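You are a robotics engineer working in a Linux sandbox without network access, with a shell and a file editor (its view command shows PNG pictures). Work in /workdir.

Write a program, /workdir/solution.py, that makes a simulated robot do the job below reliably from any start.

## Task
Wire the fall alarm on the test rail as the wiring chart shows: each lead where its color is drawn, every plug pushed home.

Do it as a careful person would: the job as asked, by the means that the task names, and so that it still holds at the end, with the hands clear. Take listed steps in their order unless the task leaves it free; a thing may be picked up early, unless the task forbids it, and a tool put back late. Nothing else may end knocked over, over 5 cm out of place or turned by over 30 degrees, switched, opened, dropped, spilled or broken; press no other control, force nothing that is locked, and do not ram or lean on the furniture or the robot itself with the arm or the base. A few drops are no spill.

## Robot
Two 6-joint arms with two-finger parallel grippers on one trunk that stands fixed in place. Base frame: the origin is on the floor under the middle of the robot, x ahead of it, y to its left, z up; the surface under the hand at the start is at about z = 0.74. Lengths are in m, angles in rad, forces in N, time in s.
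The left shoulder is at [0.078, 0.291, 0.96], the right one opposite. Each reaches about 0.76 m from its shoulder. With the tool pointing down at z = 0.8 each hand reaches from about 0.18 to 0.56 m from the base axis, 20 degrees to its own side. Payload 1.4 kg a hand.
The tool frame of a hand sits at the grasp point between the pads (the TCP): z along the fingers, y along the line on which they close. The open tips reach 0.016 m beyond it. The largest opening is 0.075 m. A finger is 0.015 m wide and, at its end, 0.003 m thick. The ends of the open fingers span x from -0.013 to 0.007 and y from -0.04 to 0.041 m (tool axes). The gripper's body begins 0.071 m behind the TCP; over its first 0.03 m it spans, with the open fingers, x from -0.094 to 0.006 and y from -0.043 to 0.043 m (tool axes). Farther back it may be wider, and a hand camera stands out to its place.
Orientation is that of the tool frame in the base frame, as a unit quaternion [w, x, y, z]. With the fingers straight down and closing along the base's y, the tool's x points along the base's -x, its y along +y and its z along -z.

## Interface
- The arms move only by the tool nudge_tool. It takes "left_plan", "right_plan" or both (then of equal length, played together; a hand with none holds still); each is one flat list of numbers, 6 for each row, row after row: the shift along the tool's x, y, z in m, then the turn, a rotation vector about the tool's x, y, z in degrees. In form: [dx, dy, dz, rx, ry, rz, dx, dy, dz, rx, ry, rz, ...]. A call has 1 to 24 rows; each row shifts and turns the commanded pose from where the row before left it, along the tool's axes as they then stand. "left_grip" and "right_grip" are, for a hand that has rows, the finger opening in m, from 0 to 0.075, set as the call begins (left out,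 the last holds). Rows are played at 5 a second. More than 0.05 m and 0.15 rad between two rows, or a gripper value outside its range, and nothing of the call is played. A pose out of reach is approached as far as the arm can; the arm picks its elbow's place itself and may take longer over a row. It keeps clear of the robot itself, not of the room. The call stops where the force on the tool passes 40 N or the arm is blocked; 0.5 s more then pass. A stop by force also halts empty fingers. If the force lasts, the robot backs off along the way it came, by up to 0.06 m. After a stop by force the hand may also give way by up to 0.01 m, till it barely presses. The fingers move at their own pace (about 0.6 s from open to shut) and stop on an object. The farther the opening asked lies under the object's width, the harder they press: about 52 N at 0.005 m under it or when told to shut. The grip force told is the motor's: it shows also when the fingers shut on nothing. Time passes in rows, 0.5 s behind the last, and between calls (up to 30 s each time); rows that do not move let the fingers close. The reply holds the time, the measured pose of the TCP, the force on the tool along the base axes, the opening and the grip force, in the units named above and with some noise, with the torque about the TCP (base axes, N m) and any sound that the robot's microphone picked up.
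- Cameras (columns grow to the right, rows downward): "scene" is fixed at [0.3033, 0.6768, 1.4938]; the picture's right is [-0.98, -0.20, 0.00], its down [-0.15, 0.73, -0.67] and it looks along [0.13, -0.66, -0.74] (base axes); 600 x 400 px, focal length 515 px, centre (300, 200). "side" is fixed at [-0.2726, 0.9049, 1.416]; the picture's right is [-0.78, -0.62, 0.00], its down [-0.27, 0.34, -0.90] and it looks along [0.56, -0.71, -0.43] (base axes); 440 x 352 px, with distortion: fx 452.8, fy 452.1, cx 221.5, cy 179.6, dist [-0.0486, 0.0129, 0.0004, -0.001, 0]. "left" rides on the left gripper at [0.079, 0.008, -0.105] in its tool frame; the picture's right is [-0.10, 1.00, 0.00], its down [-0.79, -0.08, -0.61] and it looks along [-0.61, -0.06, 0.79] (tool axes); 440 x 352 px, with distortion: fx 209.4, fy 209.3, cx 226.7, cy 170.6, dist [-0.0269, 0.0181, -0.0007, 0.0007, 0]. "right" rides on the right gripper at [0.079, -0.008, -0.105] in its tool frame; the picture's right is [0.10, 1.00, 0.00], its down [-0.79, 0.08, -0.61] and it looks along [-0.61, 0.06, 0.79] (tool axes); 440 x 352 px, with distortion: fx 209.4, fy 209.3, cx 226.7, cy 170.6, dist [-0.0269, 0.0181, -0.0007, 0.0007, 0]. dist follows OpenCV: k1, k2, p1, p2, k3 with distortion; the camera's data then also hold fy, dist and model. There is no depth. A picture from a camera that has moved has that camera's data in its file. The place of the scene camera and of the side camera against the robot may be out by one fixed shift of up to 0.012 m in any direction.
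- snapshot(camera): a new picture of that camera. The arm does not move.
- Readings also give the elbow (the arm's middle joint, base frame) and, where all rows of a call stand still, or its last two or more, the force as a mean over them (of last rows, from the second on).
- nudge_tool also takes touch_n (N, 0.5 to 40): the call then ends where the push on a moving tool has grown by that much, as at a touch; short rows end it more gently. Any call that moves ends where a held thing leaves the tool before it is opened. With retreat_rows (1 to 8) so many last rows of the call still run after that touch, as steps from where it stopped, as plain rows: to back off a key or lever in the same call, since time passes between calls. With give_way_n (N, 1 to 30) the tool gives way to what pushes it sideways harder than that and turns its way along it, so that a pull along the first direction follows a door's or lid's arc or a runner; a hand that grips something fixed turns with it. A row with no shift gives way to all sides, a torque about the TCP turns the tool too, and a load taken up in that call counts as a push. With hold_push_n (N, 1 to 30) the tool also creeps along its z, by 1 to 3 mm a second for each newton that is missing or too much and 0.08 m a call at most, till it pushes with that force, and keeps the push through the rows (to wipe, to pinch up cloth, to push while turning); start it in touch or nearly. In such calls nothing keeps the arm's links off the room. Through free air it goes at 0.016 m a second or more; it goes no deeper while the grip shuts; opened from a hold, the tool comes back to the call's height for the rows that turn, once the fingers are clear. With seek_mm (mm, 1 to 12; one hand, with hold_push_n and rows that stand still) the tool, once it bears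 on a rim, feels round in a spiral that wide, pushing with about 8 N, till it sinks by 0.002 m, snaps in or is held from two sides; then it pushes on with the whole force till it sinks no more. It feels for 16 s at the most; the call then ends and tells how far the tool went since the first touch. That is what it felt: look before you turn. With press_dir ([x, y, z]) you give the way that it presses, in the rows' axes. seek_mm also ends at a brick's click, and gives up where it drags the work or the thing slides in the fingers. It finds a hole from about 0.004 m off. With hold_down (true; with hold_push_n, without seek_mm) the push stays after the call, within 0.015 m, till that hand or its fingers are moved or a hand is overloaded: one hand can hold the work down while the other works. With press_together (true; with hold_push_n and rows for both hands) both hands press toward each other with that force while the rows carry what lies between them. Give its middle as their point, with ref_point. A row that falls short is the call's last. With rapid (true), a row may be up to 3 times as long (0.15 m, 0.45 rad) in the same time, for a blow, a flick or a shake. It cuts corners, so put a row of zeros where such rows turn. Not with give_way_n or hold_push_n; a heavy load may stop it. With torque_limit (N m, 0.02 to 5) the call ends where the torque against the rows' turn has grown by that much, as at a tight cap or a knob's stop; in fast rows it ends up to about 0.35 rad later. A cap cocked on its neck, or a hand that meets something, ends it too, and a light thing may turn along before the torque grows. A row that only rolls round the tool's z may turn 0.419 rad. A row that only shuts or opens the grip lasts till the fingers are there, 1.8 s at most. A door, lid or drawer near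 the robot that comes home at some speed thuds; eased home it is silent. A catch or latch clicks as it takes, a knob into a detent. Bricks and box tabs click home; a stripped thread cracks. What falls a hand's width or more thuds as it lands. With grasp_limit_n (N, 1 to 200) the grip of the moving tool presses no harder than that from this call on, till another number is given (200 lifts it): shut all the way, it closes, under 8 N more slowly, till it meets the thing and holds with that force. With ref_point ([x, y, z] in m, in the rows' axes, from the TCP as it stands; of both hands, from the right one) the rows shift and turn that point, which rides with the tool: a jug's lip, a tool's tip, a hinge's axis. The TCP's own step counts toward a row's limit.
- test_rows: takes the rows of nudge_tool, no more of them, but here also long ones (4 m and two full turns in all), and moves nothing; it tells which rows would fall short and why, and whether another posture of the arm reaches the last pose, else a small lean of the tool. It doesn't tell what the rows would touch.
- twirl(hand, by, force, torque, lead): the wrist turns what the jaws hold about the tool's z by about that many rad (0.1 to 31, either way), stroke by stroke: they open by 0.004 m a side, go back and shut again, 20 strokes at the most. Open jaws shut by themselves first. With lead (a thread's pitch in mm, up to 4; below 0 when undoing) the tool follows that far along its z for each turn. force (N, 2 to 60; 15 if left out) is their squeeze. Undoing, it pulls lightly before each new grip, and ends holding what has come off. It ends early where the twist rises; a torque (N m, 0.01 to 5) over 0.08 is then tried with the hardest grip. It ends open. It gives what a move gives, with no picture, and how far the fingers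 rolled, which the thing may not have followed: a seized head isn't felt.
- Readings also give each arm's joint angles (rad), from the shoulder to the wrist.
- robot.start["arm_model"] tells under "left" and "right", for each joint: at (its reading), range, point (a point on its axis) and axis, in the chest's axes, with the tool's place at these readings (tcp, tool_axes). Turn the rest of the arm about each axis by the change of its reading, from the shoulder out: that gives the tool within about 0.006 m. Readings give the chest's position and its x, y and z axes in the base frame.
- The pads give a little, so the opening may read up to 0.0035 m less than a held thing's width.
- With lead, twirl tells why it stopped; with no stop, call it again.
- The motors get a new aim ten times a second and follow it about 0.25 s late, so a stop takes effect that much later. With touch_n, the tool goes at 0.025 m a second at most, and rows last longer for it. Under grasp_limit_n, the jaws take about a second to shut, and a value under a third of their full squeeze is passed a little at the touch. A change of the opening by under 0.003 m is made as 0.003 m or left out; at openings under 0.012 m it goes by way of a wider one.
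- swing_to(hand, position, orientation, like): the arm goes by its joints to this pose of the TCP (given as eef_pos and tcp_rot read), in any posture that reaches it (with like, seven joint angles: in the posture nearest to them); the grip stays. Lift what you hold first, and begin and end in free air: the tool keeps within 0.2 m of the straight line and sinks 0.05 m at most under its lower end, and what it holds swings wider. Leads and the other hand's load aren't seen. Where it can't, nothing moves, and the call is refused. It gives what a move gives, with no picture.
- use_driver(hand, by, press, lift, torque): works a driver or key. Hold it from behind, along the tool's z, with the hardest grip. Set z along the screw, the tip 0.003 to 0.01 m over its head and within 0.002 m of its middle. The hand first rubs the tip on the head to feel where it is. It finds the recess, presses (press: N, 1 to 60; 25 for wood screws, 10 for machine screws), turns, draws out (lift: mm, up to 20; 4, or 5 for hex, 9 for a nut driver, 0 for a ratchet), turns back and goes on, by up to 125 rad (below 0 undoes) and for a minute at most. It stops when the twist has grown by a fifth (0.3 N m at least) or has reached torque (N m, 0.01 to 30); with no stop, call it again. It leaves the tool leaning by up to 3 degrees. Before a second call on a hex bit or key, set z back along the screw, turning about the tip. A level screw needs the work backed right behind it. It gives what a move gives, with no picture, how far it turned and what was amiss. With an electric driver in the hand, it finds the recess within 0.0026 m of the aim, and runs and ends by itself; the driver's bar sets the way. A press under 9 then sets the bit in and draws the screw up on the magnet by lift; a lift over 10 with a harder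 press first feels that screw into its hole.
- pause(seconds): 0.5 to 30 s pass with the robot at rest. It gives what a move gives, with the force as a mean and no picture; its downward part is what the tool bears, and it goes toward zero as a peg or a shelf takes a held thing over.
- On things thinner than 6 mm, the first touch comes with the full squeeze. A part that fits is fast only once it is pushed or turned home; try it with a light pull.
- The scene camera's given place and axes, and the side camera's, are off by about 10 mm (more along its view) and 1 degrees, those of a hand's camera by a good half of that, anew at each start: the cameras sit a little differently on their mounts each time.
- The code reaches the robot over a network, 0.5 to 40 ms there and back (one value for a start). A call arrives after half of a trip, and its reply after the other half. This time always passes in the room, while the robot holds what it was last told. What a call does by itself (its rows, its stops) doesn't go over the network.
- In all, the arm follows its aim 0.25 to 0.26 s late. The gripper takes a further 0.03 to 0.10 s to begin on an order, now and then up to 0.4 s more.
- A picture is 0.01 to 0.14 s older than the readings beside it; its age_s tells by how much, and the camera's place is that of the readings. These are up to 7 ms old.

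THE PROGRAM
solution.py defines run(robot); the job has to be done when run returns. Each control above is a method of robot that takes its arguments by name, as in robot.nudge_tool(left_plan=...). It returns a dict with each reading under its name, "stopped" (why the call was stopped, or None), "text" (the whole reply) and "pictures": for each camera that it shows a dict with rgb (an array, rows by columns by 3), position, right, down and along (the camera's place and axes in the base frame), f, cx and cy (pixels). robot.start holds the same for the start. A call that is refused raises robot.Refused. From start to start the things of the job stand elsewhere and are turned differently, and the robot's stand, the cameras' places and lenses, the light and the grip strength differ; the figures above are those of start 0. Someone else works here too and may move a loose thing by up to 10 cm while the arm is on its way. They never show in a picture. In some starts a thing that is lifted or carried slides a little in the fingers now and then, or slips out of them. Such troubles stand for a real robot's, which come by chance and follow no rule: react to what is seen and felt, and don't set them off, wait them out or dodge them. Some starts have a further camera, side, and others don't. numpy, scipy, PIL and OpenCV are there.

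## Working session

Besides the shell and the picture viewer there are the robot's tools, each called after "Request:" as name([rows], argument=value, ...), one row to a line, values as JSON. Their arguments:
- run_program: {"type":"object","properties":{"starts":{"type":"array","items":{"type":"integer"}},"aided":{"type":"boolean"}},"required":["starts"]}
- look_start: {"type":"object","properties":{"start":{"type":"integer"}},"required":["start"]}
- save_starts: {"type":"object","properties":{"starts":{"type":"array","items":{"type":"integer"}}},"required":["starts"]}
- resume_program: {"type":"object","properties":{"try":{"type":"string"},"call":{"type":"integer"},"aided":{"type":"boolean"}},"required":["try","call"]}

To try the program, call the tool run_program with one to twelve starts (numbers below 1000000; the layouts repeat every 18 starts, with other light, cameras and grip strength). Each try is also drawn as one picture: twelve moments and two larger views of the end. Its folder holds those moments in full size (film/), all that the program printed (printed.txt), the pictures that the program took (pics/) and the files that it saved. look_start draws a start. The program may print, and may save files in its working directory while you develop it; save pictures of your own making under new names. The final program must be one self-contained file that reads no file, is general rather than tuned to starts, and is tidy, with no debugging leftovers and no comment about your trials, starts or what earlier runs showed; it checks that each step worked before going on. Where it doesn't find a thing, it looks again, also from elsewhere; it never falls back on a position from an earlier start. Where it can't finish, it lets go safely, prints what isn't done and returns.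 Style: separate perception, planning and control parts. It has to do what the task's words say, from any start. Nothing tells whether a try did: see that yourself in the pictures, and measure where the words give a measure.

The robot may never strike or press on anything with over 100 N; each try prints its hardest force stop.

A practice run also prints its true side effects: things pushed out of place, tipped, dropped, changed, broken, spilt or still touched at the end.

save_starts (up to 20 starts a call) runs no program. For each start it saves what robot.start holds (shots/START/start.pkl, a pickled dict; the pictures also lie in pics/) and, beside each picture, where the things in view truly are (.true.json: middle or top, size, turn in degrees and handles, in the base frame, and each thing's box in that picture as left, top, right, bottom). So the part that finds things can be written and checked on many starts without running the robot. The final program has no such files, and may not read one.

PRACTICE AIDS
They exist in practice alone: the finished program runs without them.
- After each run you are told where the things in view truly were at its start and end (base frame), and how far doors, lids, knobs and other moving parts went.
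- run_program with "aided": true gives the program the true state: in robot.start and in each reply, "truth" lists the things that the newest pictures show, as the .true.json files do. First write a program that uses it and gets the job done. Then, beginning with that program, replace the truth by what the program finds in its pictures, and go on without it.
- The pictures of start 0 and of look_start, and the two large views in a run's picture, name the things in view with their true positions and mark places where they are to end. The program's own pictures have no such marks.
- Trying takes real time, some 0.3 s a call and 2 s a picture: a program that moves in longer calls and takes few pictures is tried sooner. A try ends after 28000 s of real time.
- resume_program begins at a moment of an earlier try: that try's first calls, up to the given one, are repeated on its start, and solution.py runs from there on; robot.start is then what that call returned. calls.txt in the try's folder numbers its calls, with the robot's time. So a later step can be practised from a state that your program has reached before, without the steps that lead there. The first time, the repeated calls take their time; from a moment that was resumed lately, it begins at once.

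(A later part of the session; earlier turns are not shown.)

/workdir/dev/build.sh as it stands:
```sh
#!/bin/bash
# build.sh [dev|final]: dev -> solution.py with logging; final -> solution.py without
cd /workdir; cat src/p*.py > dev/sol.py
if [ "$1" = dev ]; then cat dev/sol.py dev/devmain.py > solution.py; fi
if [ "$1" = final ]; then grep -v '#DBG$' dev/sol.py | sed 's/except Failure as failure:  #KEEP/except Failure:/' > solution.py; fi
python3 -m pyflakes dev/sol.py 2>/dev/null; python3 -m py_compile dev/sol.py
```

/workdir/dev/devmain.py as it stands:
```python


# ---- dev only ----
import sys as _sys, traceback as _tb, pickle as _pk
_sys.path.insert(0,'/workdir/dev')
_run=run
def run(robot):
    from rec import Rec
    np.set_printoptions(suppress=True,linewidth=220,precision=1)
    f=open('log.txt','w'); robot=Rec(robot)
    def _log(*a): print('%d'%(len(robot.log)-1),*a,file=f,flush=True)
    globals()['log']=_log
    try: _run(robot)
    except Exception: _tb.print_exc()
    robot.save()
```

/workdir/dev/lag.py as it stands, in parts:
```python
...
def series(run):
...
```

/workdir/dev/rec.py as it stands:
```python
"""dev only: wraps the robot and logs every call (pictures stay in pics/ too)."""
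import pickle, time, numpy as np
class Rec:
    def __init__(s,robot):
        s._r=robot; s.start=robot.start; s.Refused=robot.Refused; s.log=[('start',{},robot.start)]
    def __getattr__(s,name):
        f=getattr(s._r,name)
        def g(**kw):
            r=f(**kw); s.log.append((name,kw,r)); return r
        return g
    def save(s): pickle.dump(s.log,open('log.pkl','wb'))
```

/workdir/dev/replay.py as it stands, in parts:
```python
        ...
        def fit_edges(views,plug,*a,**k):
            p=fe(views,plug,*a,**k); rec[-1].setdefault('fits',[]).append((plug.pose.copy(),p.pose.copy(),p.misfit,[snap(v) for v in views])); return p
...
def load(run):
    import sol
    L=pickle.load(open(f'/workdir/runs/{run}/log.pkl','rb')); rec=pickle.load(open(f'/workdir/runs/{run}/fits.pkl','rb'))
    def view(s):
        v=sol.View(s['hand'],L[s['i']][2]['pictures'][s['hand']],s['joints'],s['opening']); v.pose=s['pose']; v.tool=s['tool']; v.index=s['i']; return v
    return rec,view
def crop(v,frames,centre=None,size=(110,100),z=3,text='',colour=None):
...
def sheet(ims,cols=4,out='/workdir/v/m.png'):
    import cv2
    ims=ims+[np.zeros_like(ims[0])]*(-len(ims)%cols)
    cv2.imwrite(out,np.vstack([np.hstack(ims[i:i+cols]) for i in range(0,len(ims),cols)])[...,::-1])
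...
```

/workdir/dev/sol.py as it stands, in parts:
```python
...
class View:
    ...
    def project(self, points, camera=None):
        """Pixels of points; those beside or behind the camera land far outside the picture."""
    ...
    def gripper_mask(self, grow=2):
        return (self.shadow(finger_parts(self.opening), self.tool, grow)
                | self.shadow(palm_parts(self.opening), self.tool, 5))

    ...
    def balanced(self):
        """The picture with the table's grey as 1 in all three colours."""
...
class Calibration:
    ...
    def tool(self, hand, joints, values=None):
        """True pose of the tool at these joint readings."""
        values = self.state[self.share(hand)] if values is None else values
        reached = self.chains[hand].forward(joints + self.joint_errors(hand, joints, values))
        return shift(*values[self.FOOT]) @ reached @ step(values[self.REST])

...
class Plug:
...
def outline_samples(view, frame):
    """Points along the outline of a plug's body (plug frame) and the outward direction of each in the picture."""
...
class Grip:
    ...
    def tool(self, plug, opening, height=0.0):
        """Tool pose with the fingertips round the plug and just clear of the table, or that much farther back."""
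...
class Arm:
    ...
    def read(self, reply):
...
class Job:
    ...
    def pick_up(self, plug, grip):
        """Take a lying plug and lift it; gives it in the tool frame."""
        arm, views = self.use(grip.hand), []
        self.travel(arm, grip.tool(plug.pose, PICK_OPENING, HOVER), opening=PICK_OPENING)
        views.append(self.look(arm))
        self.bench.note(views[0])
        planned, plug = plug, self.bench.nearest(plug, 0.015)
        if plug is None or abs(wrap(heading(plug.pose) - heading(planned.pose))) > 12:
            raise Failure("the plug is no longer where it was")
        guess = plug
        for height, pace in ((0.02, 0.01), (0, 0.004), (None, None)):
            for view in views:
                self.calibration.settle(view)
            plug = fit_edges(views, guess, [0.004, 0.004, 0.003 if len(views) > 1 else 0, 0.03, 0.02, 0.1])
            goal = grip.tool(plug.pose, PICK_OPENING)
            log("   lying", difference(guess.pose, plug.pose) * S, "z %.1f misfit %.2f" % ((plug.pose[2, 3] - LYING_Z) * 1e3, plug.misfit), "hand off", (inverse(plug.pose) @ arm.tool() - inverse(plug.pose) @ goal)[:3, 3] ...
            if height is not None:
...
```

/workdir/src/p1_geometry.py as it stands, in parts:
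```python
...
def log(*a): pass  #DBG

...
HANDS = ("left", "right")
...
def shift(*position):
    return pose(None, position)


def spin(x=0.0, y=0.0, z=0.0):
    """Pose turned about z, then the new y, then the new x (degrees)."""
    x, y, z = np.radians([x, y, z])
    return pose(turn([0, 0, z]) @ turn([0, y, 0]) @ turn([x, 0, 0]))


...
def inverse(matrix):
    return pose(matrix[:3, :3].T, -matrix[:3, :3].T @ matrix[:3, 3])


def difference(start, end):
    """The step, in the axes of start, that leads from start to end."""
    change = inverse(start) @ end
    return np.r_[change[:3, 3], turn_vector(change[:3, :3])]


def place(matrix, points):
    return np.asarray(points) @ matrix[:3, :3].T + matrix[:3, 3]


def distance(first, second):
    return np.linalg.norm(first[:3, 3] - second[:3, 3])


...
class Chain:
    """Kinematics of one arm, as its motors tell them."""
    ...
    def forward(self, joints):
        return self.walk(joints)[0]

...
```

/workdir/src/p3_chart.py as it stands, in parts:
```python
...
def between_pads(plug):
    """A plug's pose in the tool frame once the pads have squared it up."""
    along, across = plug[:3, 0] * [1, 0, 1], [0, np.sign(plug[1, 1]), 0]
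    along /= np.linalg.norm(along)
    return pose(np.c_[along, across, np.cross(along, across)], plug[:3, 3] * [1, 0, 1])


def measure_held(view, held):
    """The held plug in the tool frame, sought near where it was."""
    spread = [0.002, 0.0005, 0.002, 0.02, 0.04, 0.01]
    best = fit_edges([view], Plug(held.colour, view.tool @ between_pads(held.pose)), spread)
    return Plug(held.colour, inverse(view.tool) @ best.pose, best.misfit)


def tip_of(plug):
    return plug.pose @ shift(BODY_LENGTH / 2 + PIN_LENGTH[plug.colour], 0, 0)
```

View /workdir/start0/pics/000_scene.png

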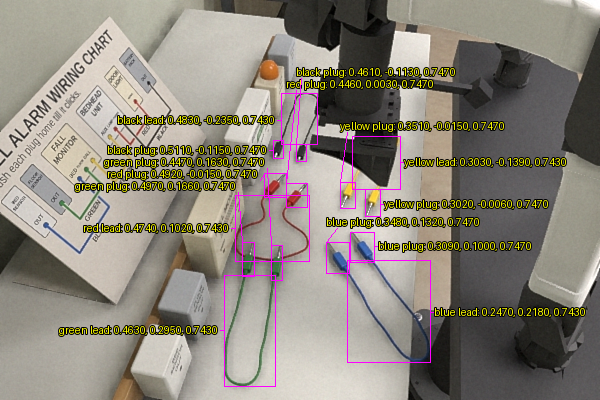

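```bash
cd /workdir; wc runs/009_start0/log.txt; grep -v look runs/009_start0/log.txt | cut -c1-150 | sed -n 1,175p
```

```text
  590  8076 41313 runs/009_start0/log.txt
11 survey left [25, 18, 4, 4, 19] [532.3  19.3 779.5 -10.3]
13 chart ('blue', 'green', 'blue', 'green', 'yellow', 'yellow', 'red', 'black', 'red', 'black')
24 survey right [19, 23, 7, 0, 16] [534.5  20.7 779.5  -5.6]
24 JOIN green 1 [-37.8 155.7 -32. ] -86 Grip(hand='left', tilt=40, lean=12, flip=0) t=31
27    lying [-1.6 -2.1  0.   1.3  2.8 -1. ] z 0.0 misfit 0.49 hand off [-2.4 -4.3 46.9]
29    lying [ 8.9 -1.4 -6.6  3.4 -1.4  0.2] z -6.6 misfit 0.31 hand off [-6.9 -2.6 27.9]
31    lying [ 8.3 -1.3 -6.3  2.4 -1.6 -0.3] z -6.3 misfit 0.35 hand off [0.9 1.5 2.1]
33    closed 0.0143 [ 3.1 -0.  16.2]
35    held [-1.  -0.4  1.9 -0.2 -0.4 -0.1] misfit 0.13 width 0.0143
37    held [-0.1  0.1  0.   0.4  0.5  0.1] misfit 0.28 width 0.0143
39    at -28 [-24.8   0.6   3.3   0.2  -0.7   0.2]
40    held [ 0.7 -0.1 -1.4  0.1 -6.7  0.1] misfit 0.31 width 0.0143
41    at -0.021 [-9.   0.1 13.5  0.3 -3.8  0.1] [-1.  1. -1.  1.  1. -1.]
42    at -0.015 [-27.8   1.3  -8.    0.5   2.8   0.2] [-1.  1. -1.  1.  1. -1.]
43    at -0.01 [-17.7  -0.5  -2.3   0.6   0.4   0. ] [ 1.  1. -1. -1.  1. -1.]
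44    held [ 1.4 -0.1  0.7 -0.4  5.   0. ] misfit 0.15 width 0.0143
45    at -0.006 [-3.   1.1  0.6  0.1  1.1  0.3] [ 1.  1.  1. -1.  1. -1.]
46    at -0.003 [-0.6  0.4  1.3  0.1 -0.5  0.3] [ 1.  1.  1. -1.  1. -1.]
47    push 0 [-0.5  0.4 -1.8  0.1 -0.4  0.3] [-0.8  0.1  1. ]
48    push 3 [ 6.7  0.3  3.8  0.1 -1.8  0.2] [-3.5  0.9  0.8]
49    push 3 [11.3 -0.3  1.   0.1 -1.6  0.1] [-4.1 -0.7 -1.9]
50    push 3 [16.2 -0.3  0.7  0.1 -1.7  0.1] [-4.8  0.   0.9]
51    push 3 [17.1 -0.1  0.6  0.1 -1.1  0.2] [-6.5  0.2  1.6]
52    push 6 [18.4 -0.1  1.2  0.1 -1.1  0.2] [-9.1 -0.3  2.2]
53    push 6 [18.5  0.   1.2  0.1 -1.1  0.2] [-11.    0.5   3.6]
54    push 9 [19.5  0.1  1.8  0.1 -1.3  0.2] [-12.3   0.2   1.9]
55    push 12 [23.   0.5  1.9  0.2 -1.6  0.1] [-11.3   0.4   1.7]
56    push 12 [23.2  0.7  1.6  0.2 -1.6  0.2] [-16.   -0.5   3.7]
57    push 15 [23.3  0.5  1.4  0.2 -1.3  0.1] [-15.5   0.3   2.8]
58    push 18 [23.2  0.2  1.3  0.3 -1.2  0.1] [-16.    0.4   3.8]
59    push 21 [23.3  0.6  1.2  0.2 -1.2  0.1] [-15.2  -0.6   5.3]
60    STOP left stopped in row 8 (left hand): the arm was blocked; the commanded pose is now the measured one [-1.5 -1.   1.4]
60    push 24 [21.8  0.6  0.4  0.2 -0.9  0.1] [-1.5 -1.   1.4]
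61    STOP left stopped in row 9 (left hand): the arm was blocked; the commanded pose is now the measured one [ 1.2 -1.3 -3. ]
61    push 27 [23.4  0.5  2.   0.2 -1.4  0.1] [ 1.2 -1.3 -3. ]
62    STOP left stopped in row 9 (left hand): the arm was blocked; the commanded pose is now the measured one [ 1.8 -0.6 -3.4]
62    push 27 [25.1  0.2  1.4  0.3 -1.7 -0. ] [ 1.8 -0.6 -3.4]
63    STOP left stopped in row 9 (left hand): the arm was blocked; the commanded pose is now the measured one [ 2.3 -0.6 -4.1]
63    push 27 [25.9  0.4  1.6  0.3 -1.9  0. ] [ 2.3 -0.6 -4.1]
64    STOP left stopped in row 9 (left hand): the arm was blocked; the commanded pose is now the measured one [ 4.1 -0.2 -5.4]
64    push 30 [27.7  0.   3.1  0.4 -2.6 -0.1] [ 4.1 -0.2 -5.4]
65    heard snap
65    STOP left stopped in row 9 (left hand): the arm was blocked; the commanded pose is now the measured one [ 6.7 -1.1 -7.7]
65    push 30 [37.2  0.1  3.1  0.4 -3.8 -0.1] [ 6.7 -1.1 -7.7]
67    held [ 1.1 -0.2 -0.5  0.1  0.   0.1] misfit 0.46 width 0.0141
70 JOIN black 9 [ -22.5 -142.7  -31.9] 88 Grip(hand='right', tilt=40, lean=-22, flip=0) t=99
73    lying [-2.7  2.5  0.   0.9  1.1  6. ] z 0.0 misfit 0.40 hand off [ 2.9  8.9 48. ]
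75    lying [ 8.9  2.4 -7.5  1.3 -3.5  1.2] z -7.5 misfit 0.10 hand off [-8.   8.4 27.9]
77    lying [ 6.4  2.5 -5.5  1.8 -1.2  1.1] z -5.5 misfit 0.15 hand off [ 2.  -3.8  2.3]
79    closed 0.0143 [ 5.6  0.  15.2]
81    held [-1.4  0.   0.3 -0.3 -0.3  0.3] misfit 0.19 width 0.0141
83    held [ 0.4  0.  -0.3 -0.   0.2 -0.2] misfit 0.22 width 0.0141
85    at -28 [-24.2  -2.8   5.1  -0.5  -1.4  -0.3]
86    held [ 0.9  0.2 -0.2  0.2 -0.2  0.2] misfit 0.09 width 0.0139
87    at -0.021 [-18.8  -1.3   1.6  -0.1  -0.3  -0. ] [ 1.  1. -1.  1.  1.  1.]
88    at -0.015 [-17.5   0.6  -2.   -0.1   0.2   0.2] [ 1.  1. -1.  1.  1.  1.]
89    at -0.01 [-10.9  -0.   -0.1   0.1  -0.2  -0. ] [ 1.  1. -1.  1.  1.  1.]
90    held [ 0.2  0.1  0.  -0.  -0.3  0. ] misfit 0.10 width 0.0139
91    at -0.006 [-10.2  -0.2   0.3   0.1  -0.6  -0.1] [ 1.  1. -1.  1.  1.  1.]
92    at -0.003 [ 0.  -0.4  2.8 -0.  -0.9  0.1] [ 1.  1. -1.  1.  1.  1.]
93    push 0 [ 1.1  2.2 -1.8  0.1  0.6  0.2] [-1.5  0.3 -0.6]
94    push 3 [ 5.4  0.8  0.9 -0.2 -0.1  0. ] [-3.9  0.4  0.3]
95    push 3 [ 7.3  0.9  0.7 -0.2 -0.1  0.1] [-6.8  0.6  2.2]
96    push 3 [ 7.7  0.9  0.8 -0.1  0.2  0.1] [-6.5  0.3  2.3]
97    push 6 [9.1 1.2 1.3 0.1 0.2 0.1] [-9.2 -0.6  1.4]
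98    push 6 [ 9.3  1.2  1.3  0.1  0.2 -0. ] [-9.6  1.   2.2]
99    push 9 [10.8  1.7  1.8  0.1  0.1  0.1] [-12.4  -0.3   1.1]
100    push 9 [11.3  1.4  1.8  0.2  0.1 -0.1] [-13.8   0.5   3.3]
101    push 12 [11.8  1.4  1.8  0.3  0.2 -0.1] [-13.9   1.3   3.2]
102    push 15 [12.6  1.8  1.9  0.2  0.2  0. ] [-13.1   0.    3.8]
103    heard snap
103    push 18 [16.1  1.6  1.7 -0.1 -0.3 -0. ] [-13.    0.4   3.2]
105    held [ 0.4  0.  -0.1  0.3 -0.4  0.1] misfit 0.35 width 0.0139
108 JOIN red 8 [-38.3 -22.  -31.9] -114 Grip(hand='right', tilt=20, lean=-6, flip=180) t=143
110    lying [ 2.4  0.1  0.   3.3 -0.1 -1.1] z 0.0 misfit 0.12 hand off [-10.  -10.4  51.7]
112    lying [ 4.2 -0.5  2.   3.2 -1.5 -1.5] z 2.0 misfit 0.23 hand off [ 0.1  3.9 19.8]
114    lying [ 4.8 -0.8  2.8  1.3 -2.1 -1.4] z 2.8 misfit 0.43 hand off [ 0.8 -0.8 -2.8]
115    closed 0.0144 [-1.5 -0.  11.3]
117    held [-1.5  0.2  0.1  0.3  0.3  0. ] misfit 0.25 width 0.0143
117   lay down at [-140.  -180.   -31.8] -45.0
119    held [-0.6 -0.1 -0.4 -0.1  0.7 -0. ] misfit 0.21 width 0.0143
124 JOIN green 3 [-86.  159.6 -31.8] -87 Grip(hand='left', tilt=40, lean=0, flip=0) t=165
127    lying [0.1 0.1 0.  0.2 0.4 0. ] z 0.0 misfit 0.24 hand off [-13.    4.9  45.6]
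129    lying [ 4.9 -0.3 -2.2 -0.  -2.   0.5] z -2.2 misfit 0.08 hand off [-2.2  1.5 24.9]
131    lying [ 2.8 -1.8 -1.2 -0.1 -1.1 -0.2] z -1.2 misfit 0.16 hand off [ 1.6 -0.3  0.1]
132    closed 0.0141 [ 1.4  0.  13.5]
134    held [ 0.4 -0.2 -0.2 -0.1 -0.9  0.1] misfit 0.30 width 0.0141
136    held [-0.7 -0.1  0.2 -0.2  0.3 -0.1] misfit 0.12 width 0.0143
138    at -28 [-23.5  -5.3   5.6  -0.7  -1.1  -0.1]
139    held [ 0.4 -0.  -0.1  0.3 -0.2  0.2] misfit 0.23 width 0.0141
140    at -0.021 [-23.1   0.1   1.    0.   -0.9   0.2] [-1.  1. -1.  1. -1. -1.]
141    at -0.015 [-14.4  -1.2   1.1   0.7  -0.6  -0.1] [-1.  1. -1.  1. -1. -1.]
142    at -0.01 [-15.2   1.4  -1.3   0.3   0.2  -0.2] [-1.  1. -1.  1. -1. -1.]
143    held [ 1.  -0.1 -0.6  0.3 -0.6 -0.2] misfit 0.25 width 0.0141
144    at -0.006 [-4.6 -1.2  1.8  0.3 -0.4 -0.2] [-1.  1. -1.  1. -1. -1.]
145    at -0.003 [-4.9  3.7 -1.8 -0.9  0.8 -0. ] [-1.  1. -1.  1. -1. -1.]
146    push 0 [-2.6 -1.5 -1.8 -1.2  0.7 -0.5] [-2.   1.8  0.6]
147    push 0 [-0.3 -2.1 -1.2 -1.2  0.6 -0.6] [-2.3  1.1  0.7]
148    push 0 [ 2.  -2.5 -1.5 -1.1  0.6 -0.6] [-2.3  0.3  1.1]
149    push 0 [ 4.8 -3.3 -0.4 -1.1  0.5 -0.6] [-2.4  1.8  0.2]
150    push 0 [ 5.4 -2.7 -0.6 -0.8  0.8 -0.7] [-3.6  1.2  0.6]
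151    push 3 [11.   0.2  1.1 -0.3 -0.   0.1] [-2.8  1.  -0.5]
152    push 3 [15.1  0.2  1.  -0.3 -0.   0. ] [-6.2  1.3  0.3]
153    push 3 [15.6  0.2  0.9  0.1  0.5 -0.1] [-7.6  1.5  2.4]
154    push 6 [17.   0.5  1.4  0.2  0.3  0.1] [-9.6  1.3  1.9]
155    push 6 [17.1  0.6  1.4  0.2  0.3 -0. ] [-10.    0.5   2.2]
156    push 9 [18.5  1.   2.1  0.3  0.1  0. ] [-13.9   2.3   2.3]
157    push 9 [18.7  1.   2.   0.3  0.1  0. ] [-15.4   1.7   2.6]
158    push 12 [18.6  1.1  1.8  0.4  0.3  0. ] [-16.3   2.    3.6]
159    push 15 [18.8  0.9  1.8  0.4  0.3 -0. ] [-16.5   2.4   5.5]
160    push 18 [18.7  1.   1.8  0.4  0.4 -0. ] [-16.8   2.9   5.6]
161    push 21 [18.8  0.8  1.8  0.5  0.4 -0.2] [-17.5   3.2   5. ]
162    push 24 [18.7  0.9  1.7  0.4  0.5 -0.1] [-16.5   2.5   4.7]
163    STOP left stopped in row 6 (left hand): the arm was blocked; the commanded pose is now the measured one [-0.7 -1.8  0.3]
163    push 27 [17.4  0.2  1.4  0.4  0.6 -0.3] [-0.7 -1.8  0.3]
164    STOP left stopped in row 9 (left hand): the arm was blocked; the commanded pose is now the measured one [-0.4 -0.8 -2.5]
164    push 30 [17.9  0.3  1.8 -0.   0.1 -0.3] [-0.4 -0.8 -2.5]
165    STOP left stopped in row 9 (left hand): the arm was blocked; the commanded pose is now the measured one [ 1.9 -2.1 -3.5]
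165    push 33 [19.5  0.5  3.2 -0.3 -0.9 -0.4] [ 1.9 -2.1 -3.5]
166    STOP left stopped in row 9 (left hand): the arm was blocked; the commanded pose is now the measured one [ 1.6 -1.5 -2.8]
166    push 33 [21.8  0.4  2.2 -0.2 -1.2 -0.5] [ 1.6 -1.5 -2.8]
167    heard snap
167    STOP left stopped in row 9 (left hand): the arm was blocked; the commanded pose is now the measured one [ 5.1 -1.4 -5.8]
167    push 33 [36.8  0.7  4.1 -0.6 -3.7  0.1] [ 5.1 -1.4 -5.8]
169    held [ 0.1 -0.1 -0.  -0.5 -0.2  0.2] misfit 0.48 width 0.0139
172 JOIN red 6 [-113.3  -31.1  -31.9] -37 Grip(hand='right', tilt=40, lean=0, flip=0) t=231
175    lying [3.1 0.2 0.  1.6 0.1 1.2] z 0.0 misfit 0.19 hand off [-6.2  4.  43. ]
177    lying [ 4.8  0.5 -1.   1.4 -1.   1.5] z -1.0 misfit 0.20 hand off [ 0.5  3.4 24.7]
179    lying [ 5.5 -0.1 -0.9  1.  -1.2  1. ] z -0.9 misfit 0.20 hand off [ 0.2 -0.7  0.3]
180    closed 0.0143 [ 0.3  0.  14.6]
182    held [-0.1  0.2  0.   0.3 -0.4 -0.2] misfit 0.30 width 0.0141
184    held [-1.   0.   0.3 -0.5  0.4  0.1] misfit 0.20 width 0.0141
186    at -28 [-28.6  -0.4   0.3   0.   -0.4   0. ]
187    held [ 0.7  0.1 -0.4  0.5  0.1  0.1] misfit 0.17 width 0.0141
188    at -0.021 [-21.5  -0.2   0.6   0.8  -0.6   0.1] [-1.  1. -1.  1. -1. -1.]
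189    at -0.015 [-14.    1.6   0.5   0.5  -0.4   0.1] [-1.  1. -1.  1. -1. -1.]
190    at -0.01 [-15.4  -0.   -1.3   0.2   0.1   0.1] [-1.  1. -1.  1. -1. -1.]
191    held [-0.1 -0.1  0.2 -0.1  0.8 -0.1] misfit 0.15 width 0.0141
192    at -0.006 [-5.2  0.4  1.   0.3  0.3 -0.4] [-1.  1. -1.  1. -1. -1.]
193    at -0.003 [-4.5 -1.5 -0.2  0.3  0.7  0. ] [-1.  1. -1.  1. -1. -1.]
194    push 0 [-3.8 -0.3 -2.5  0.1  0.8  0.3] [-1.8 -0.7  0. ]
195    push 3 [ 4.1  2.9  4.4  0.8 -0.6  0.2] [-3.9 -1.5  0.4]
196    push 3 [ 7.8  0.   0.3  0.4 -0.1 -0. ] [-2.8 -2.  -0.3]
197    push 3 [12.6  0.2  0.1  0.4 -0.3 -0.1] [-3.5 -2.3 -0.3]
198    push 3 [15.2 -0.2 -0.1  0.1 -0.1 -0.1] [-5.6 -1.4 -0.4]
199    push 3 [15.7 -0.1 -0.3 -0.2  0.1  0.1] [-7.7 -1.2  0.8]
200    push 6 [18.  -0.4  0.3  0.   0.1  0. ] [-7.4 -0.9 -0.2]
201    push 6 [21.  -0.4  0.4  0.1 -0.  -0. ] [-7.4 -0.9 -0.3]
202    push 6 [23.1 -0.3  0.4 -0.1 -0.   0. ] [-9.5 -1.8  1.1]
203    push 6 [23.5 -0.3  0.3 -0.3  0.2  0.1] [-11.   -1.5   1.3]
204    push 9 [24.2 -0.9  0.9 -0.2  0.1 -0. ] [-13.3  -1.5   1.1]
205    push 12 [24.5 -0.9  0.8 -0.2  0.1  0.1] [-13.6  -1.5   1.6]
206    push 15 [25.4 -0.9  0.8 -0.2  0.1  0. ] [-14.2  -1.6   2.8]
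207    push 18 [26.5 -0.8  0.9 -0.2 -0.  -0. ] [-15.7  -1.2   4.2]
208    push 21 [32.6 -0.7  1.2  0.3 -0.9 -0.2] [-11.7  -1.    1.2]
209    heard snap
209    push 21 [36.2 -1.   0.9  0.  -0.6 -0.3] [-12.5  -0.9   0. ]
211    held [-0.  -0.  -0.1 -0.1 -0.1  0.1] misfit 0.45 width 0.0139
214 JOIN black 7 [ -91.2 -254.8  -31.9] 36 Grip(hand='right', tilt=40, lean=0, flip=0) t=282
216    lying [ 0.6  0.   0.  -0.4  0.3 -0.2] z 0.0 misfit 0.07 hand off [-1.7  1.8 45.5]
218    lying [ 5.2  0.8 -2.4  0.3 -2.3 -0.2] z -2.4 misfit 0.08 hand off [ 0.1  0.7 27.7]
220    lying [ 4.2  0.6 -2.3 -0.3 -2.1 -0.4] z -2.3 misfit 0.08 hand off [0.4 0.  0.5]
221    closed 0.0141 [ 0.7 -0.  14.7]
223    held [-0.9  0.3 -0.  -0.1  0.6 -0.1] misfit 0.13 width 0.0141
225    held [-0.7 -0.1  0.1  0.1  0.3  0. ] misfit 0.20 width 0.0141
227    at -28 [-27.3  -1.3   0.7   0.   -0.3  -0.5]
228    held [-0.4  0.   0.2 -0.2 -0.   0.1] misfit 0.24 width 0.0141
229    at -0.021 [-23.3  -0.1  -1.1  -0.7  -0.3   0.2] [-1.  1. -1.  1. -1. -1.]
230    at -0.015 [-10.4   1.    4.   -0.4  -0.9  -0.3] [-1.  1. -1.  1. -1. -1.]
231    at -0.01 [-12.7  -0.4   0.   -1.1  -0.2   0.1] [-1.  1. -1.  1. -1. -1.]
232    held [-0.3 -0.   0.1 -0.1 -0.   0. ] misfit 0.19 width 0.0141
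233    at -0.006 [-9.5 -0.9 -2.7 -1.3 -0.1 -0. ] [-1.  1. -1.  1. -1. -1.]
234    at -0.003 [-2.4 -2.3  0.6  0.3 -0.2 -0.1] [-1.  1. -1.  1. -1. -1.]
235    push 0 [ 0.9  0.9  0.2  0.5 -0.1  0.1] [-2.7  0.   1.2]
236    push 0 [3.7 1.2 0.1 0.4 0.1 0. ] [-2.9 -1.3  1.1]
```

```bash
cd /workdir; cat > /tmp/a.py <<'E'
import sys; sys.path.insert(0,'/workdir/dev')
from lag import *
L=pickle.load(open('runs/009_start0/log.pkl','rb')); o=series('009_start0'); st=L[0][2]
for h in HANDS:
    ch=Chain(st,h); R=o[h]
    for p,r in zip(R,R[1:]):
        if r['n']==0: continue
        T=ch.forward(p['q']); d=np.array([difference(T,ch.forward(c)) for c in r['cs']])
        far=np.linalg.norm(d[:,:3],axis=1); moved=distance(T,ch.forward(r['q']))
        if far.max()>0.13 and moved<0.02:
            print(h[0],r['i'],'n',r['n'],'dt %.2f'%(r['t']-p['t']),'far',np.round(far*1e3).astype(int),'ang %.0f'%np.degrees(np.linalg.norm(d[:,3:],axis=1).max()),(L[r['i']][2]['stopped'] or '')[:60])
E
python3 /tmp/a.py | cut -c1-190 | head -60; cat dev/exp.py | head -40
```

```text
l 57 n 7 dt 1.90 far [ 79 106 133 133 133 106  79  79] ang 25 
l 58 n 9 dt 2.40 far [ 79 106 133 160 160 160 133 106  79  79] ang 30 
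l 59 n 9 dt 2.30 far [ 80 115 151 187 187 187 151 115  80  80] ang 36 
l 60 n 11 dt 2.00 far [ 79 113 146 180 213 213 213 180 146 113  79  79] ang 41 stopped in row 8 (left hand): the arm was blocked; the comma
l 61 n 15 dt 2.20 far [  0  34  68 103 137 171 204 237 237 237 206 174 142 109  77  77] ang 46 stopped in row 9 (left hand): the arm was blocked; the comma
l 62 n 15 dt 2.40 far [  0  34  68 102 136 170 204 237 237 237 205 173 141 108  76  76] ang 45 stopped in row 9 (left hand): the arm was blocked; the comma
l 63 n 15 dt 2.30 far [  0  34  68 103 137 171 204 237 237 237 206 174 141 109  77  77] ang 45 stopped in row 9 (left hand): the arm was blocked; the comma
l 64 n 15 dt 2.20 far [  0  38  76 114 152 190 227 263 263 263 227 190 152 114  77  77] ang 50 stopped in row 9 (left hand): the arm was blocked; the comma
l 65 n 15 dt 2.30 far [  0  38  76 114 152 189 226 263 263 263 226 189 152 114  76  76] ang 49 stopped in row 9 (left hand): the arm was blocked; the comma
l 160 n 7 dt 1.90 far [ 70 106 143 143 143 106  70  70] ang 28 
l 161 n 9 dt 2.40 far [ 70 103 135 168 168 168 135 103  70  70] ang 33 
l 162 n 11 dt 2.70 far [ 70 100 131 161 191 191 191 161 131 100  70  70] ang 38 
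l 163 n 11 dt 1.70 far [ 71 107 144 180 216 216 216 180 144 107  71  71] ang 43 stopped in row 6 (left hand): the arm was blocked; the comma
l 164 n 15 dt 2.30 far [  0  35  69 104 139 173 207 240 240 240 207 173 139 105  70  70] ang 48 stopped in row 9 (left hand): the arm was blocked; the comma
l 165 n 16 dt 2.20 far [  0  38  77 115 153 191 228 264 264 264 233 201 169 136 103  71  71] ang 53 stopped in row 9 (left hand): the arm was blocked; the comma
l 166 n 16 dt 2.20 far [  0  38  77 115 153 191 228 264 264 264 233 201 168 136 103  71  71] ang 52 stopped in row 9 (left hand): the arm was blocked; the comma
l 167 n 16 dt 2.30 far [  0  38  77 115 154 191 229 265 265 265 234 202 169 137 104  71  71] ang 51 stopped in row 9 (left hand): the arm was blocked; the comma
l 288 n 7 dt 2.00 far [ 69 106 144 144 144 106  69  69] ang 28 
l 289 n 9 dt 2.30 far [ 69 102 135 168 168 168 135 102  69  69] ang 33 
l 290 n 9 dt 2.30 far [ 62  98 134 170 170 170 137 103  70  70] ang 31 
l 390 n 7 dt 2.00 far [ 79 105 130 130 130 105  79  79] ang 25 
l 391 n 9 dt 2.30 far [ 80 106 131 157 157 157 131 106  80  80] ang 31 
l 392 n 9 dt 2.30 far [ 80 114 149 183 183 183 149 114  80  80] ang 36 
l 393 n 11 dt 1.90 far [ 80 112 144 176 208 208 208 176 144 112  80  80] ang 41 stopped in row 7 (left hand): the arm was blocked; the comma
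l 394 n 15 dt 2.30 far [  0  34  69 103 137 171 205 238 238 238 208 177 146 115  84  84] ang 46 stopped in row 9 (left hand): the arm was blocked; the comma
l 395 n 15 dt 2.30 far [  0  34  68 103 137 170 204 236 236 236 206 176 145 114  83  83] ang 46 stopped in row 10 (left hand): the arm was blocked; the comm
l 396 n 15 dt 2.40 far [  0  34  68 103 137 170 203 236 236 236 206 175 144 113  82  82] ang 44 stopped in row 9 (left hand): the arm was blocked; the comma
l 397 n 15 dt 2.20 far [  0  38  76 114 151 189 225 261 261 261 226 191 155 119  82  82] ang 49 stopped in row 9 (left hand): the arm was blocked; the comma
l 398 n 15 dt 2.30 far [  0  38  76 113 151 188 224 260 260 260 225 190 154 118  82  82] ang 49 stopped in row 9 (left hand): the arm was blocked; the comma
l 399 n 17 dt 2.20 far [  0  36  73 109 145 181 217 251 285 285 285 253 219 185 151 117  82  82] ang 54 stopped in row 9 (left hand): the arm was blocked; the comma
l 400 n 17 dt 2.30 far [  0  36  73 109 145 181 216 251 284 284 284 252 218 185 150 116  81  81] ang 54 stopped in row 9 (left hand): the arm was blocked; the comma
l 401 n 19 dt 2.20 far [  0  35  71 106 141 176 210 244 277 310 310 310 279 247 215 182 149 115  82  82] ang 59 stopped in row 9 (left hand): the arm was blocked; the comma
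l 402 n 19 dt 2.30 far [  0  38  77 115 153 190 227 263 299 333 333 333 299 265 229 193 156 119  82  82] ang 64 stopped in row 9 (left hand): the arm was blocked; the comma
l 427 n 7 dt 1.90 far [ 66 104 142 142 142 104  66  66] ang 28 
l 428 n 9 dt 2.40 far [ 66  99 133 167 167 167 133 100  66  66] ang 32 
l 429 n 11 dt 2.70 far [ 66  98 129 161 192 192 192 161 129  98  66  66] ang 37 
l 430 n 11 dt 1.80 far [ 66 103 141 179 216 216 216 179 141 104  66  66] ang 42 stopped in row 7 (left hand): the arm was blocked; the comma
l 431 n 15 dt 2.20 far [  0  36  72 108 143 178 213 247 247 247 213 179 144 108  73  73] ang 48 stopped in row 9 (left hand): the arm was blocked; the comma
l 432 n 15 dt 2.30 far [  0  36  72 107 143 178 213 247 247 247 213 178 143 108  73  73] ang 47 stopped in row 9 (left hand): the arm was blocked; the comma
l 433 n 16 dt 2.20 far [  0  39  79 118 157 196 233 270 270 270 238 206 173 140 106  72  72] ang 52 stopped in row 9 (left hand): the arm was blocked; the comma
l 434 n 17 dt 2.30 far [  0  38  75 113 150 187 223 259 293 293 293 258 222 185 148 110  72  72] ang 56 stopped in row 9 (left hand): the arm was blocked; the comma
l 435 n 19 dt 2.20 far [  0  36  73 109 145 181 216 251 284 317 317 317 284 250 216 180 145 109  73  73] ang 61 stopped in row 9 (left hand): the arm was blocked; the comma
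l 436 n 19 dt 2.30 far [  0  36  73 109 145 180 215 250 284 316 316 316 283 249 215 180 144 108  72  72] ang 60 stopped in row 9 (left hand): the arm was blocked; the comma
l 462 n 7 dt 2.00 far [ 75 111 147 147 147 111  75  75] ang 28 
l 463 n 9 dt 2.30 far [ 75 107 139 171 171 171 139 107  75  75] ang 32 
l 464 n 11 dt 2.80 far [ 75 105 135 165 194 194 194 165 135 105  75  75] ang 37 
l 465 n 11 dt 2.70 far [ 74 110 146 182 217 217 217 182 146 111  75  75] ang 41 
l 466 n 11 dt 2.70 far [ 70 107 144 181 217 217 217 182 146 110  74  74] ang 41 
r 103 n 7 dt 1.90 far [ 68 107 146 146 146 107  69  69] ang 28 
r 207 n 7 dt 1.90 far [ 65 101 137 137 137 101  66  66] ang 27 
r 208 n 9 dt 2.30 far [ 65  97 129 160 160 160 129  98  66  66] ang 31 
r 209 n 9 dt 2.40 far [ 62  95 129 162 162 162 130  99  67  67] ang 30 
r 325 n 9 dt 2.40 far [ 73 100 127 154 154 154 127 100  74  74] ang 30 
r 326 n 9 dt 2.30 far [ 73 109 145 181 181 181 145 109  73  73] ang 35 
r 327 n 11 dt 1.80 far [ 74 107 141 175 208 208 208 175 141 107  74  74] ang 40 stopped in row 7 (right hand): the arm was blocked; the comm
r 328 n 15 dt 2.30 far [  0  34  69 103 137 171 205 238 238 238 207 175 143 110  78  78] ang 47 stopped in row 9 (right hand): the arm was blocked; the comm
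r 329 n 15 dt 2.10 far [  0  38  76 115 153 191 228 265 265 265 228 191 154 116  78  78] ang 52 stopped in row 8 (right hand): the arm was blocked; the comm
r 330 n 15 dt 2.20 far [  0  38  76 115 153 190 228 264 264 264 228 191 153 115  78  78] ang 51 stopped in row 9 (right hand): the arm was blocked; the comm
r 331 n 17 dt 2.20 far [  0  37  74 110 147 184 220 255 290 290 290 255 221 185 149 114  78  78] ang 56 stopped in row 9 (right hand): the arm was blocked; the comm
r 332 n 19 dt 2.30 far [  0  36  71 107 143 178 213 248 282 315 315 315 282 249 215 181 147 112  78  78] ang 60 stopped in row 9 (right hand): the arm was blocked; the comm
import sys; sys.path.insert(0,'/workdir/dev')
from sol import *
from rec import Rec
import pickle,traceback
np.set_printoptions(suppress=True,linewidth=220,precision=2)
S=np.r_[[1e3]*3,[57.3]*3]
def hp(x,y,z,yaw,tilt,lean=0): return shift(x,y,z)@spin(z=yaw)@spin(x=lean)@spin(y=-tilt)@pose(np.diag([-1.,1,-1]))
LOG=open('log.txt','w')
def P(*a): print(*a,file=LOG,flush=True)
def wrapper(go):
  def run(robot):
    robot=Rec(robot)
    try: go(robot)
    except Exception: traceback.print_exc()
    robot.save()
  return run
```

```bash
cd /workdir; grep -E "JOIN|FAILURE|lay down|closed|thud" runs/009_start0/log.txt | cut -c1-130 | sed -n 12,60p
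cat > /tmp/b.py <<'E'
import sys; sys.path.insert(0,'/workdir/dev')
from replay import *; import sol,cv2,re
rec,view=load('009_start0')
fails=[int(l.split()[0]) for l in open('runs/009_start0/log.txt') if 'no longer' in l]
ims=[]
for r in rec:
    if r['view']['i'] in fails:
        v=view(r['view']); im=np.clip(v.rgb,0,255).astype(np.uint8)[::-1,::-1].copy(); cv2.putText(im,'%d %s'%(v.index,r['colour']),(2,14),0,0.5,(255,0,0),1); ims.append(im)
sheet(ims,3)
E
python3 /tmp/b.py
```

```text
214 JOIN black 7 [ -91.2 -254.8  -31.9] 36 Grip(hand='right', tilt=40, lean=0, flip=0) t=282
221    closed 0.0141 [ 0.7 -0.  14.7]
249 JOIN yellow 5 [-184.1  -77.3  -31.9] -110 Grip(hand='left', tilt=40, lean=0, flip=0) t=317
253 FAILURE the plug is no longer where it was
254 JOIN blue 2 [-192.8  115.1  -31.9] -51 Grip(hand='left', tilt=40, lean=0, flip=0) t=328
261    closed 0.0141 [ 0.   0.  14.7]
295 JOIN red 8 [-198.6 -182.4  -31.9] -39 Grip(hand='right', tilt=40, lean=0, flip=0) t=372
303    closed 0.0141 [ 0.4 -0.  14.7]
341 JOIN yellow 5 [-184.6  -76.7  -31.9] 69 Grip(hand='right', tilt=40, lean=0, flip=0) t=436
343 FAILURE the plug is no longer where it was
344 JOIN blue 0 [-233.1   85.3  -31.9] -51 Grip(hand='left', tilt=40, lean=-6, flip=0) t=441
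347 FAILURE the plug is no longer where it was
348 JOIN yellow 5 [-150.1 -128.1  -31.9] 43 Grip(hand='right', tilt=40, lean=0, flip=0) t=450
356    closed 0.0154 [ 1.9  0.  12.4]
359    heard thud
361 FAILURE the plug has slipped out
362 JOIN blue 0 [-232.3   80.7  -31.8] -79 Grip(hand='left', tilt=40, lean=0, flip=0) t=470
370    closed 0.0143 [ 0.3  0.  14.6]
471 JOIN yellow 5 [-239.4  -55.6  -31.8] -92 Grip(hand='left', tilt=40, lean=0, flip=0) t=615
473 FAILURE the plug is no longer where it was
474 JOIN yellow 5 [-121.8 -130.4  -31.8] 34 Grip(hand='right', tilt=40, lean=0, flip=0) t=620
482    closed 0.0143 [ 2.6 -0.  13.2]
522 JOIN yellow 4 [-238.4  -49.8  -31.8] 80 Grip(hand='right', tilt=40, lean=0, flip=0) t=688
524 FAILURE the plug is no longer where it was
525 JOIN yellow 4 [-237.1  -38.7  -31.8] 94 Grip(hand='right', tilt=40, lean=0, flip=0) t=693
532    closed 0.0141 [ 1.8 -0.  12.7]
```

View /workdir/v/m.png

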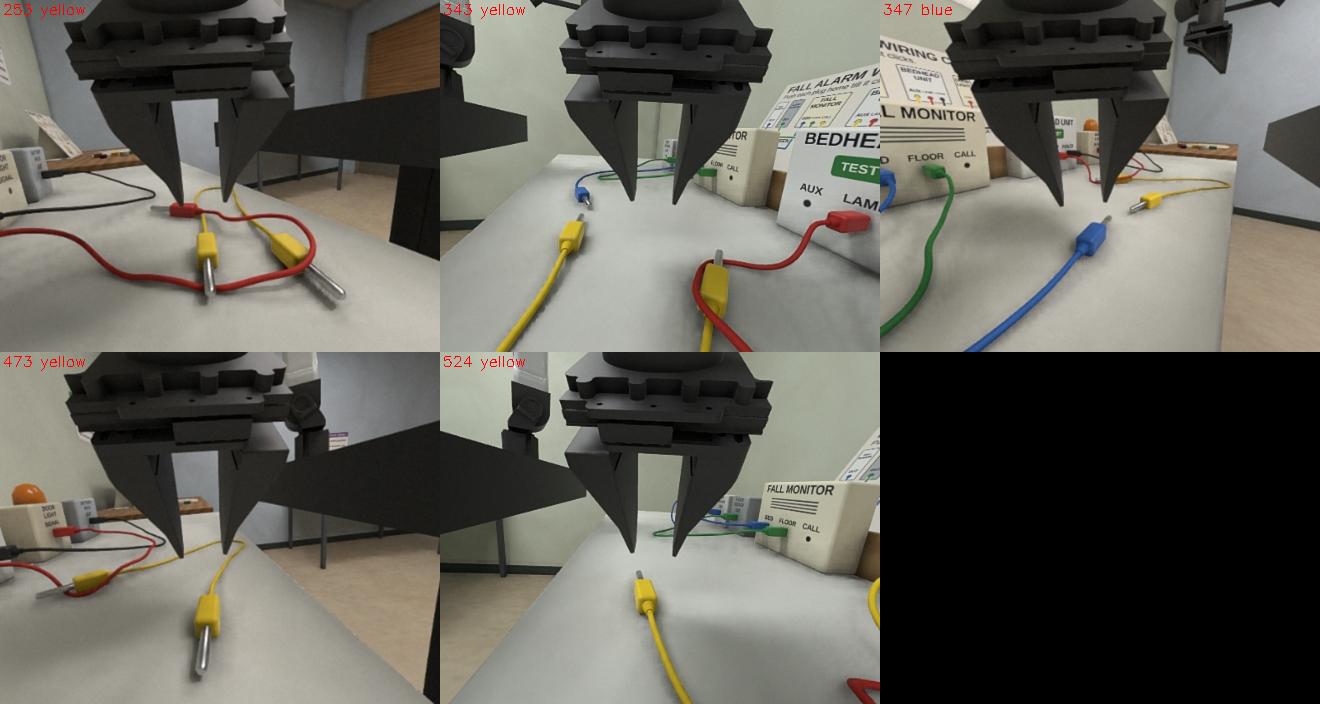

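```bash
cd /workdir
python3 - <<'E'
import re
p='/workdir/src/p3_chart.py'; s=open(p).read()
a=s.index('def measure_held'); b=s.index('def tip_of')
s=s[:a]+'''def outline_support(view, colour, frame, shifts, hidden):
    """How much of a plug's outline the picture bears out, in pixels, for each of some shifts of the plug."""
    points, normals = outline_samples(view, frame)
    pixels = view.project(place(frame, points + shifts[:, None]))

    def beside(image, offset):
        across = (pixels + offset * normals).astype(np.float32)
        return cv2.remap(image, across[..., 0], across[..., 1], cv2.INTER_LINEAR)

    light, cover = view.balanced().min(2), view.cover(colour)
    edge = np.clip((beside(light, 0.8) - beside(light, -0.8)) / 0.2, 0, 1)
    filled = np.where(normals[:, 1] < 0.3, beside(cover, -1.5) - 0.5, 0) - beside(cover, 1.5)
    return ((edge + filled) * (1 - beside(hidden.astype(np.float32), 0.8))).sum(1)


def measure_held(view, held):
    """The held plug in the tool frame. It has most likely stayed as it was, but may have slid or tipped."""
    frame, hidden = view.tool @ between_pads(held.pose), view.gripper_mask(0)
    along, up = np.meshgrid(np.arange(-6, 6.1, 2), np.arange(-9, 9.1, 0.4))
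    shifts = np.c_[along.ravel(), 0 * up.ravel(), up.ravel()] / 1000
    slides = np.linalg.norm(shifts * [600, 0, 900], axis=1)
    found = []
    for pitch in np.arange(-24, 24.1, 1.0):
        support = outline_support(view, held.colour, frame @ spin(y=pitch), shifts, hidden)
        support -= np.minimum(slides ** 2, 6 + slides) + min(pitch ** 2, 10 + abs(pitch) / 3)
        found.append((support.max(), frame @ spin(y=pitch) @ shift(*shifts[support.argmax()])))
    guess = Plug(held.colour, max(found, key=lambda entry: entry[0])[1])
    best = fit_edges([view], guess, [0.0015, 0.0005, 0.001, 0.02, 0.012, 0.01], reaches=(1.5, 1.2))
    return Plug(held.colour, inverse(view.tool) @ best.pose, best.misfit)


'''+s[b:]
open(p,'w').write(s)
E
dev/build.sh; cat > dev/t_held.py <<'E'
import sys,time; sys.path.insert(0,'/workdir/dev')
from replay import *; import sol; from sol import *
np.set_printoptions(suppress=True,linewidth=220,precision=1)
rec,view=load(sys.argv[1]); show=[int(a) for a in sys.argv[2:]]; ims=[]; last=None
for r in rec:
    if r['held'] is None: continue
    if r['join']!=last: held=Plug(r['colour'],r['held']); first=None; last=r['join']; print('\n',r['colour'],end=' ')
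    v=view(r['view']); t=time.time(); held=measure_held(v,held)
    if first is None: first=held; print('(%.2fs)'%(time.time()-t),(difference(r['held'],held.pose)*S)[[0,2,4]],end=' ')
    d=difference(tip_of(first),tip_of(held))*S
    print('| %d %.1f %.1f %.1f p%.1f m%.2f'%(v.index,*d[:3],d[4],held.misfit),end=' ')
    if v.index in show: ims.append(crop(v,[v.tool@held.pose],size=(80,80),z=4,text=str(v.index),colour=held.colour))
if ims: sheet(ims)
E
python3 dev/t_held.py 009_start0
```

```text
 green (0.45s) [-1.   1.8 -0.3] | 35 0.0 0.0 0.0 p0.0 m0.13 | 37 0.1 0.1 -0.2 p0.2 m0.31 | 40 0.5 0.1 -0.3 p0.2 m0.20 | 44 0.7 0.1 0.5 p-0.8 m0.15 | 67 1.7 -0.1 0.0 p-0.9 m0.46 
 black (0.47s) [-1.   0.1 -0.2] | 81 0.0 0.0 0.0 p0.0 m0.16 | 83 0.3 0.1 -0.2 p-0.1 m0.21 | 86 0.8 0.1 -0.3 p-0.1 m0.09 | 90 0.9 0.1 -0.2 p-0.2 m0.11 | 105 1.4 0.1 -0.4 p-0.3 m0.34 
 red (0.47s) [-0.8  0.6 -0.2] | 117 0.0 0.0 0.0 p0.0 m0.24 | 119 -0.2 -0.1 -0.1 p0.1 m0.23 
 green (0.47s) [-0.3  0.  -0.3] | 134 0.0 0.0 0.0 p0.0 m0.33 | 136 -0.2 -0.1 0.1 p-0.1 m0.14 | 139 0.4 -0.0 0.4 p-0.7 m0.25 | 143 0.7 -0.1 0.2 p-0.8 m0.23 | 169 1.1 -0.2 -0.9 p0.1 m0.44 
 red (0.48s) [-0.1  0.  -0.2] | 182 0.0 0.0 0.0 p0.0 m0.28 | 184 -0.4 0.1 0.1 p-0.0 m0.23 | 187 0.1 0.2 -0.3 p0.1 m0.17 | 191 0.5 0.1 -0.6 p0.6 m0.15 | 211 0.3 0.2 -0.7 p0.5 m0.47 
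 black (0.51s) [ 0.3 -0.4 -0.3] | 223 0.0 0.0 0.0 p0.0 m0.13 | 225 -0.2 -0.1 -0.2 p0.3 m0.20 | 228 -0.4 -0.0 0.2 p-0.2 m0.25 | 232 -0.2 -0.0 0.4 p-0.5 m0.15 | 246 -0.6 -0.0 0.5 p-0.5 m0.44 
 blue (0.49s) [ 0.3 -0.2  0.3] | 263 0.0 0.0 0.0 p0.0 m0.35 | 265 -0.0 0.0 -0.0 p0.1 m0.12 | 268 -0.0 -0.0 0.0 p0.0 m0.14 | 272 0.3 0.0 -0.1 p0.0 m0.27 | 292 0.5 -0.1 -0.3 p0.0 m0.47 
 red (0.49s) [-0.9  0.1 -0.3] | 305 0.0 0.0 0.0 p0.0 m0.28 | 307 -0.4 0.1 -0.0 p0.1 m0.15 | 310 -0.8 -0.0 0.4 p-0.1 m0.15 | 314 -0.3 0.1 -0.1 p0.4 m0.19 | 338 -2.1 -0.0 -0.0 p-0.6 m0.45 
 yellow (0.49s) [2.5 0.4 0.4] | 358 0.0 0.0 0.0 p0.0 m0.31 | 361 -0.1 -0.3 -0.3 p-0.0 m0.80 
 blue (0.48s) [ 0.   0.2 -0. ] | 372 0.0 0.0 0.0 p0.0 m0.23 | 374 0.1 0.1 -0.2 p0.1 m0.21 | 377 0.8 0.1 -0.2 p-0.1 m0.15 | 381 0.4 0.0 0.0 p-0.2 m0.22 | 404 1.4 -0.1 -2.1 p1.6 m0.26 | 407 4.3 -0.1 -4.7 p3.6 m0.37 | 411 4.5 -0.3 -3.7 p2.5 m0.35 | 438 5.3 -0.1 -5.6 p4.1 m0.13 | 441 9.0 0.0 -8.9 p6.6 m0.10 | 445 9.4 -0.1 -9.8 p7.3 m0.08 | 468 10.0 0.0 -12.1 p9.3 m0.11 
 yellow (0.49s) [ 0.9 -0.7  1.1] | 484 0.0 0.0 0.0 p0.0 m0.25 | 486 -0.4 0.0 0.6 p-0.4 m0.12 | 489 0.3 0.2 0.5 p-0.5 m0.18 | 493 1.4 0.2 -0.0 p-0.3 m0.16 | 519 0.2 0.2 -0.8 p-0.3 m0.42 
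 yellow (0.48s) [ 0.4  0.2 -1.1] | 534 0.0 0.0 0.0 p0.0 m0.15 | 536 0.7 0.1 -0.4 p0.1 m0.13 | 539 1.0 -0.0 -0.6 p0.2 m0.25 | 543 1.8 0.2 -1.0 p0.4 m0.24 | 561 2.3 0.0 -0.1 p-0.7 m0.52 
```

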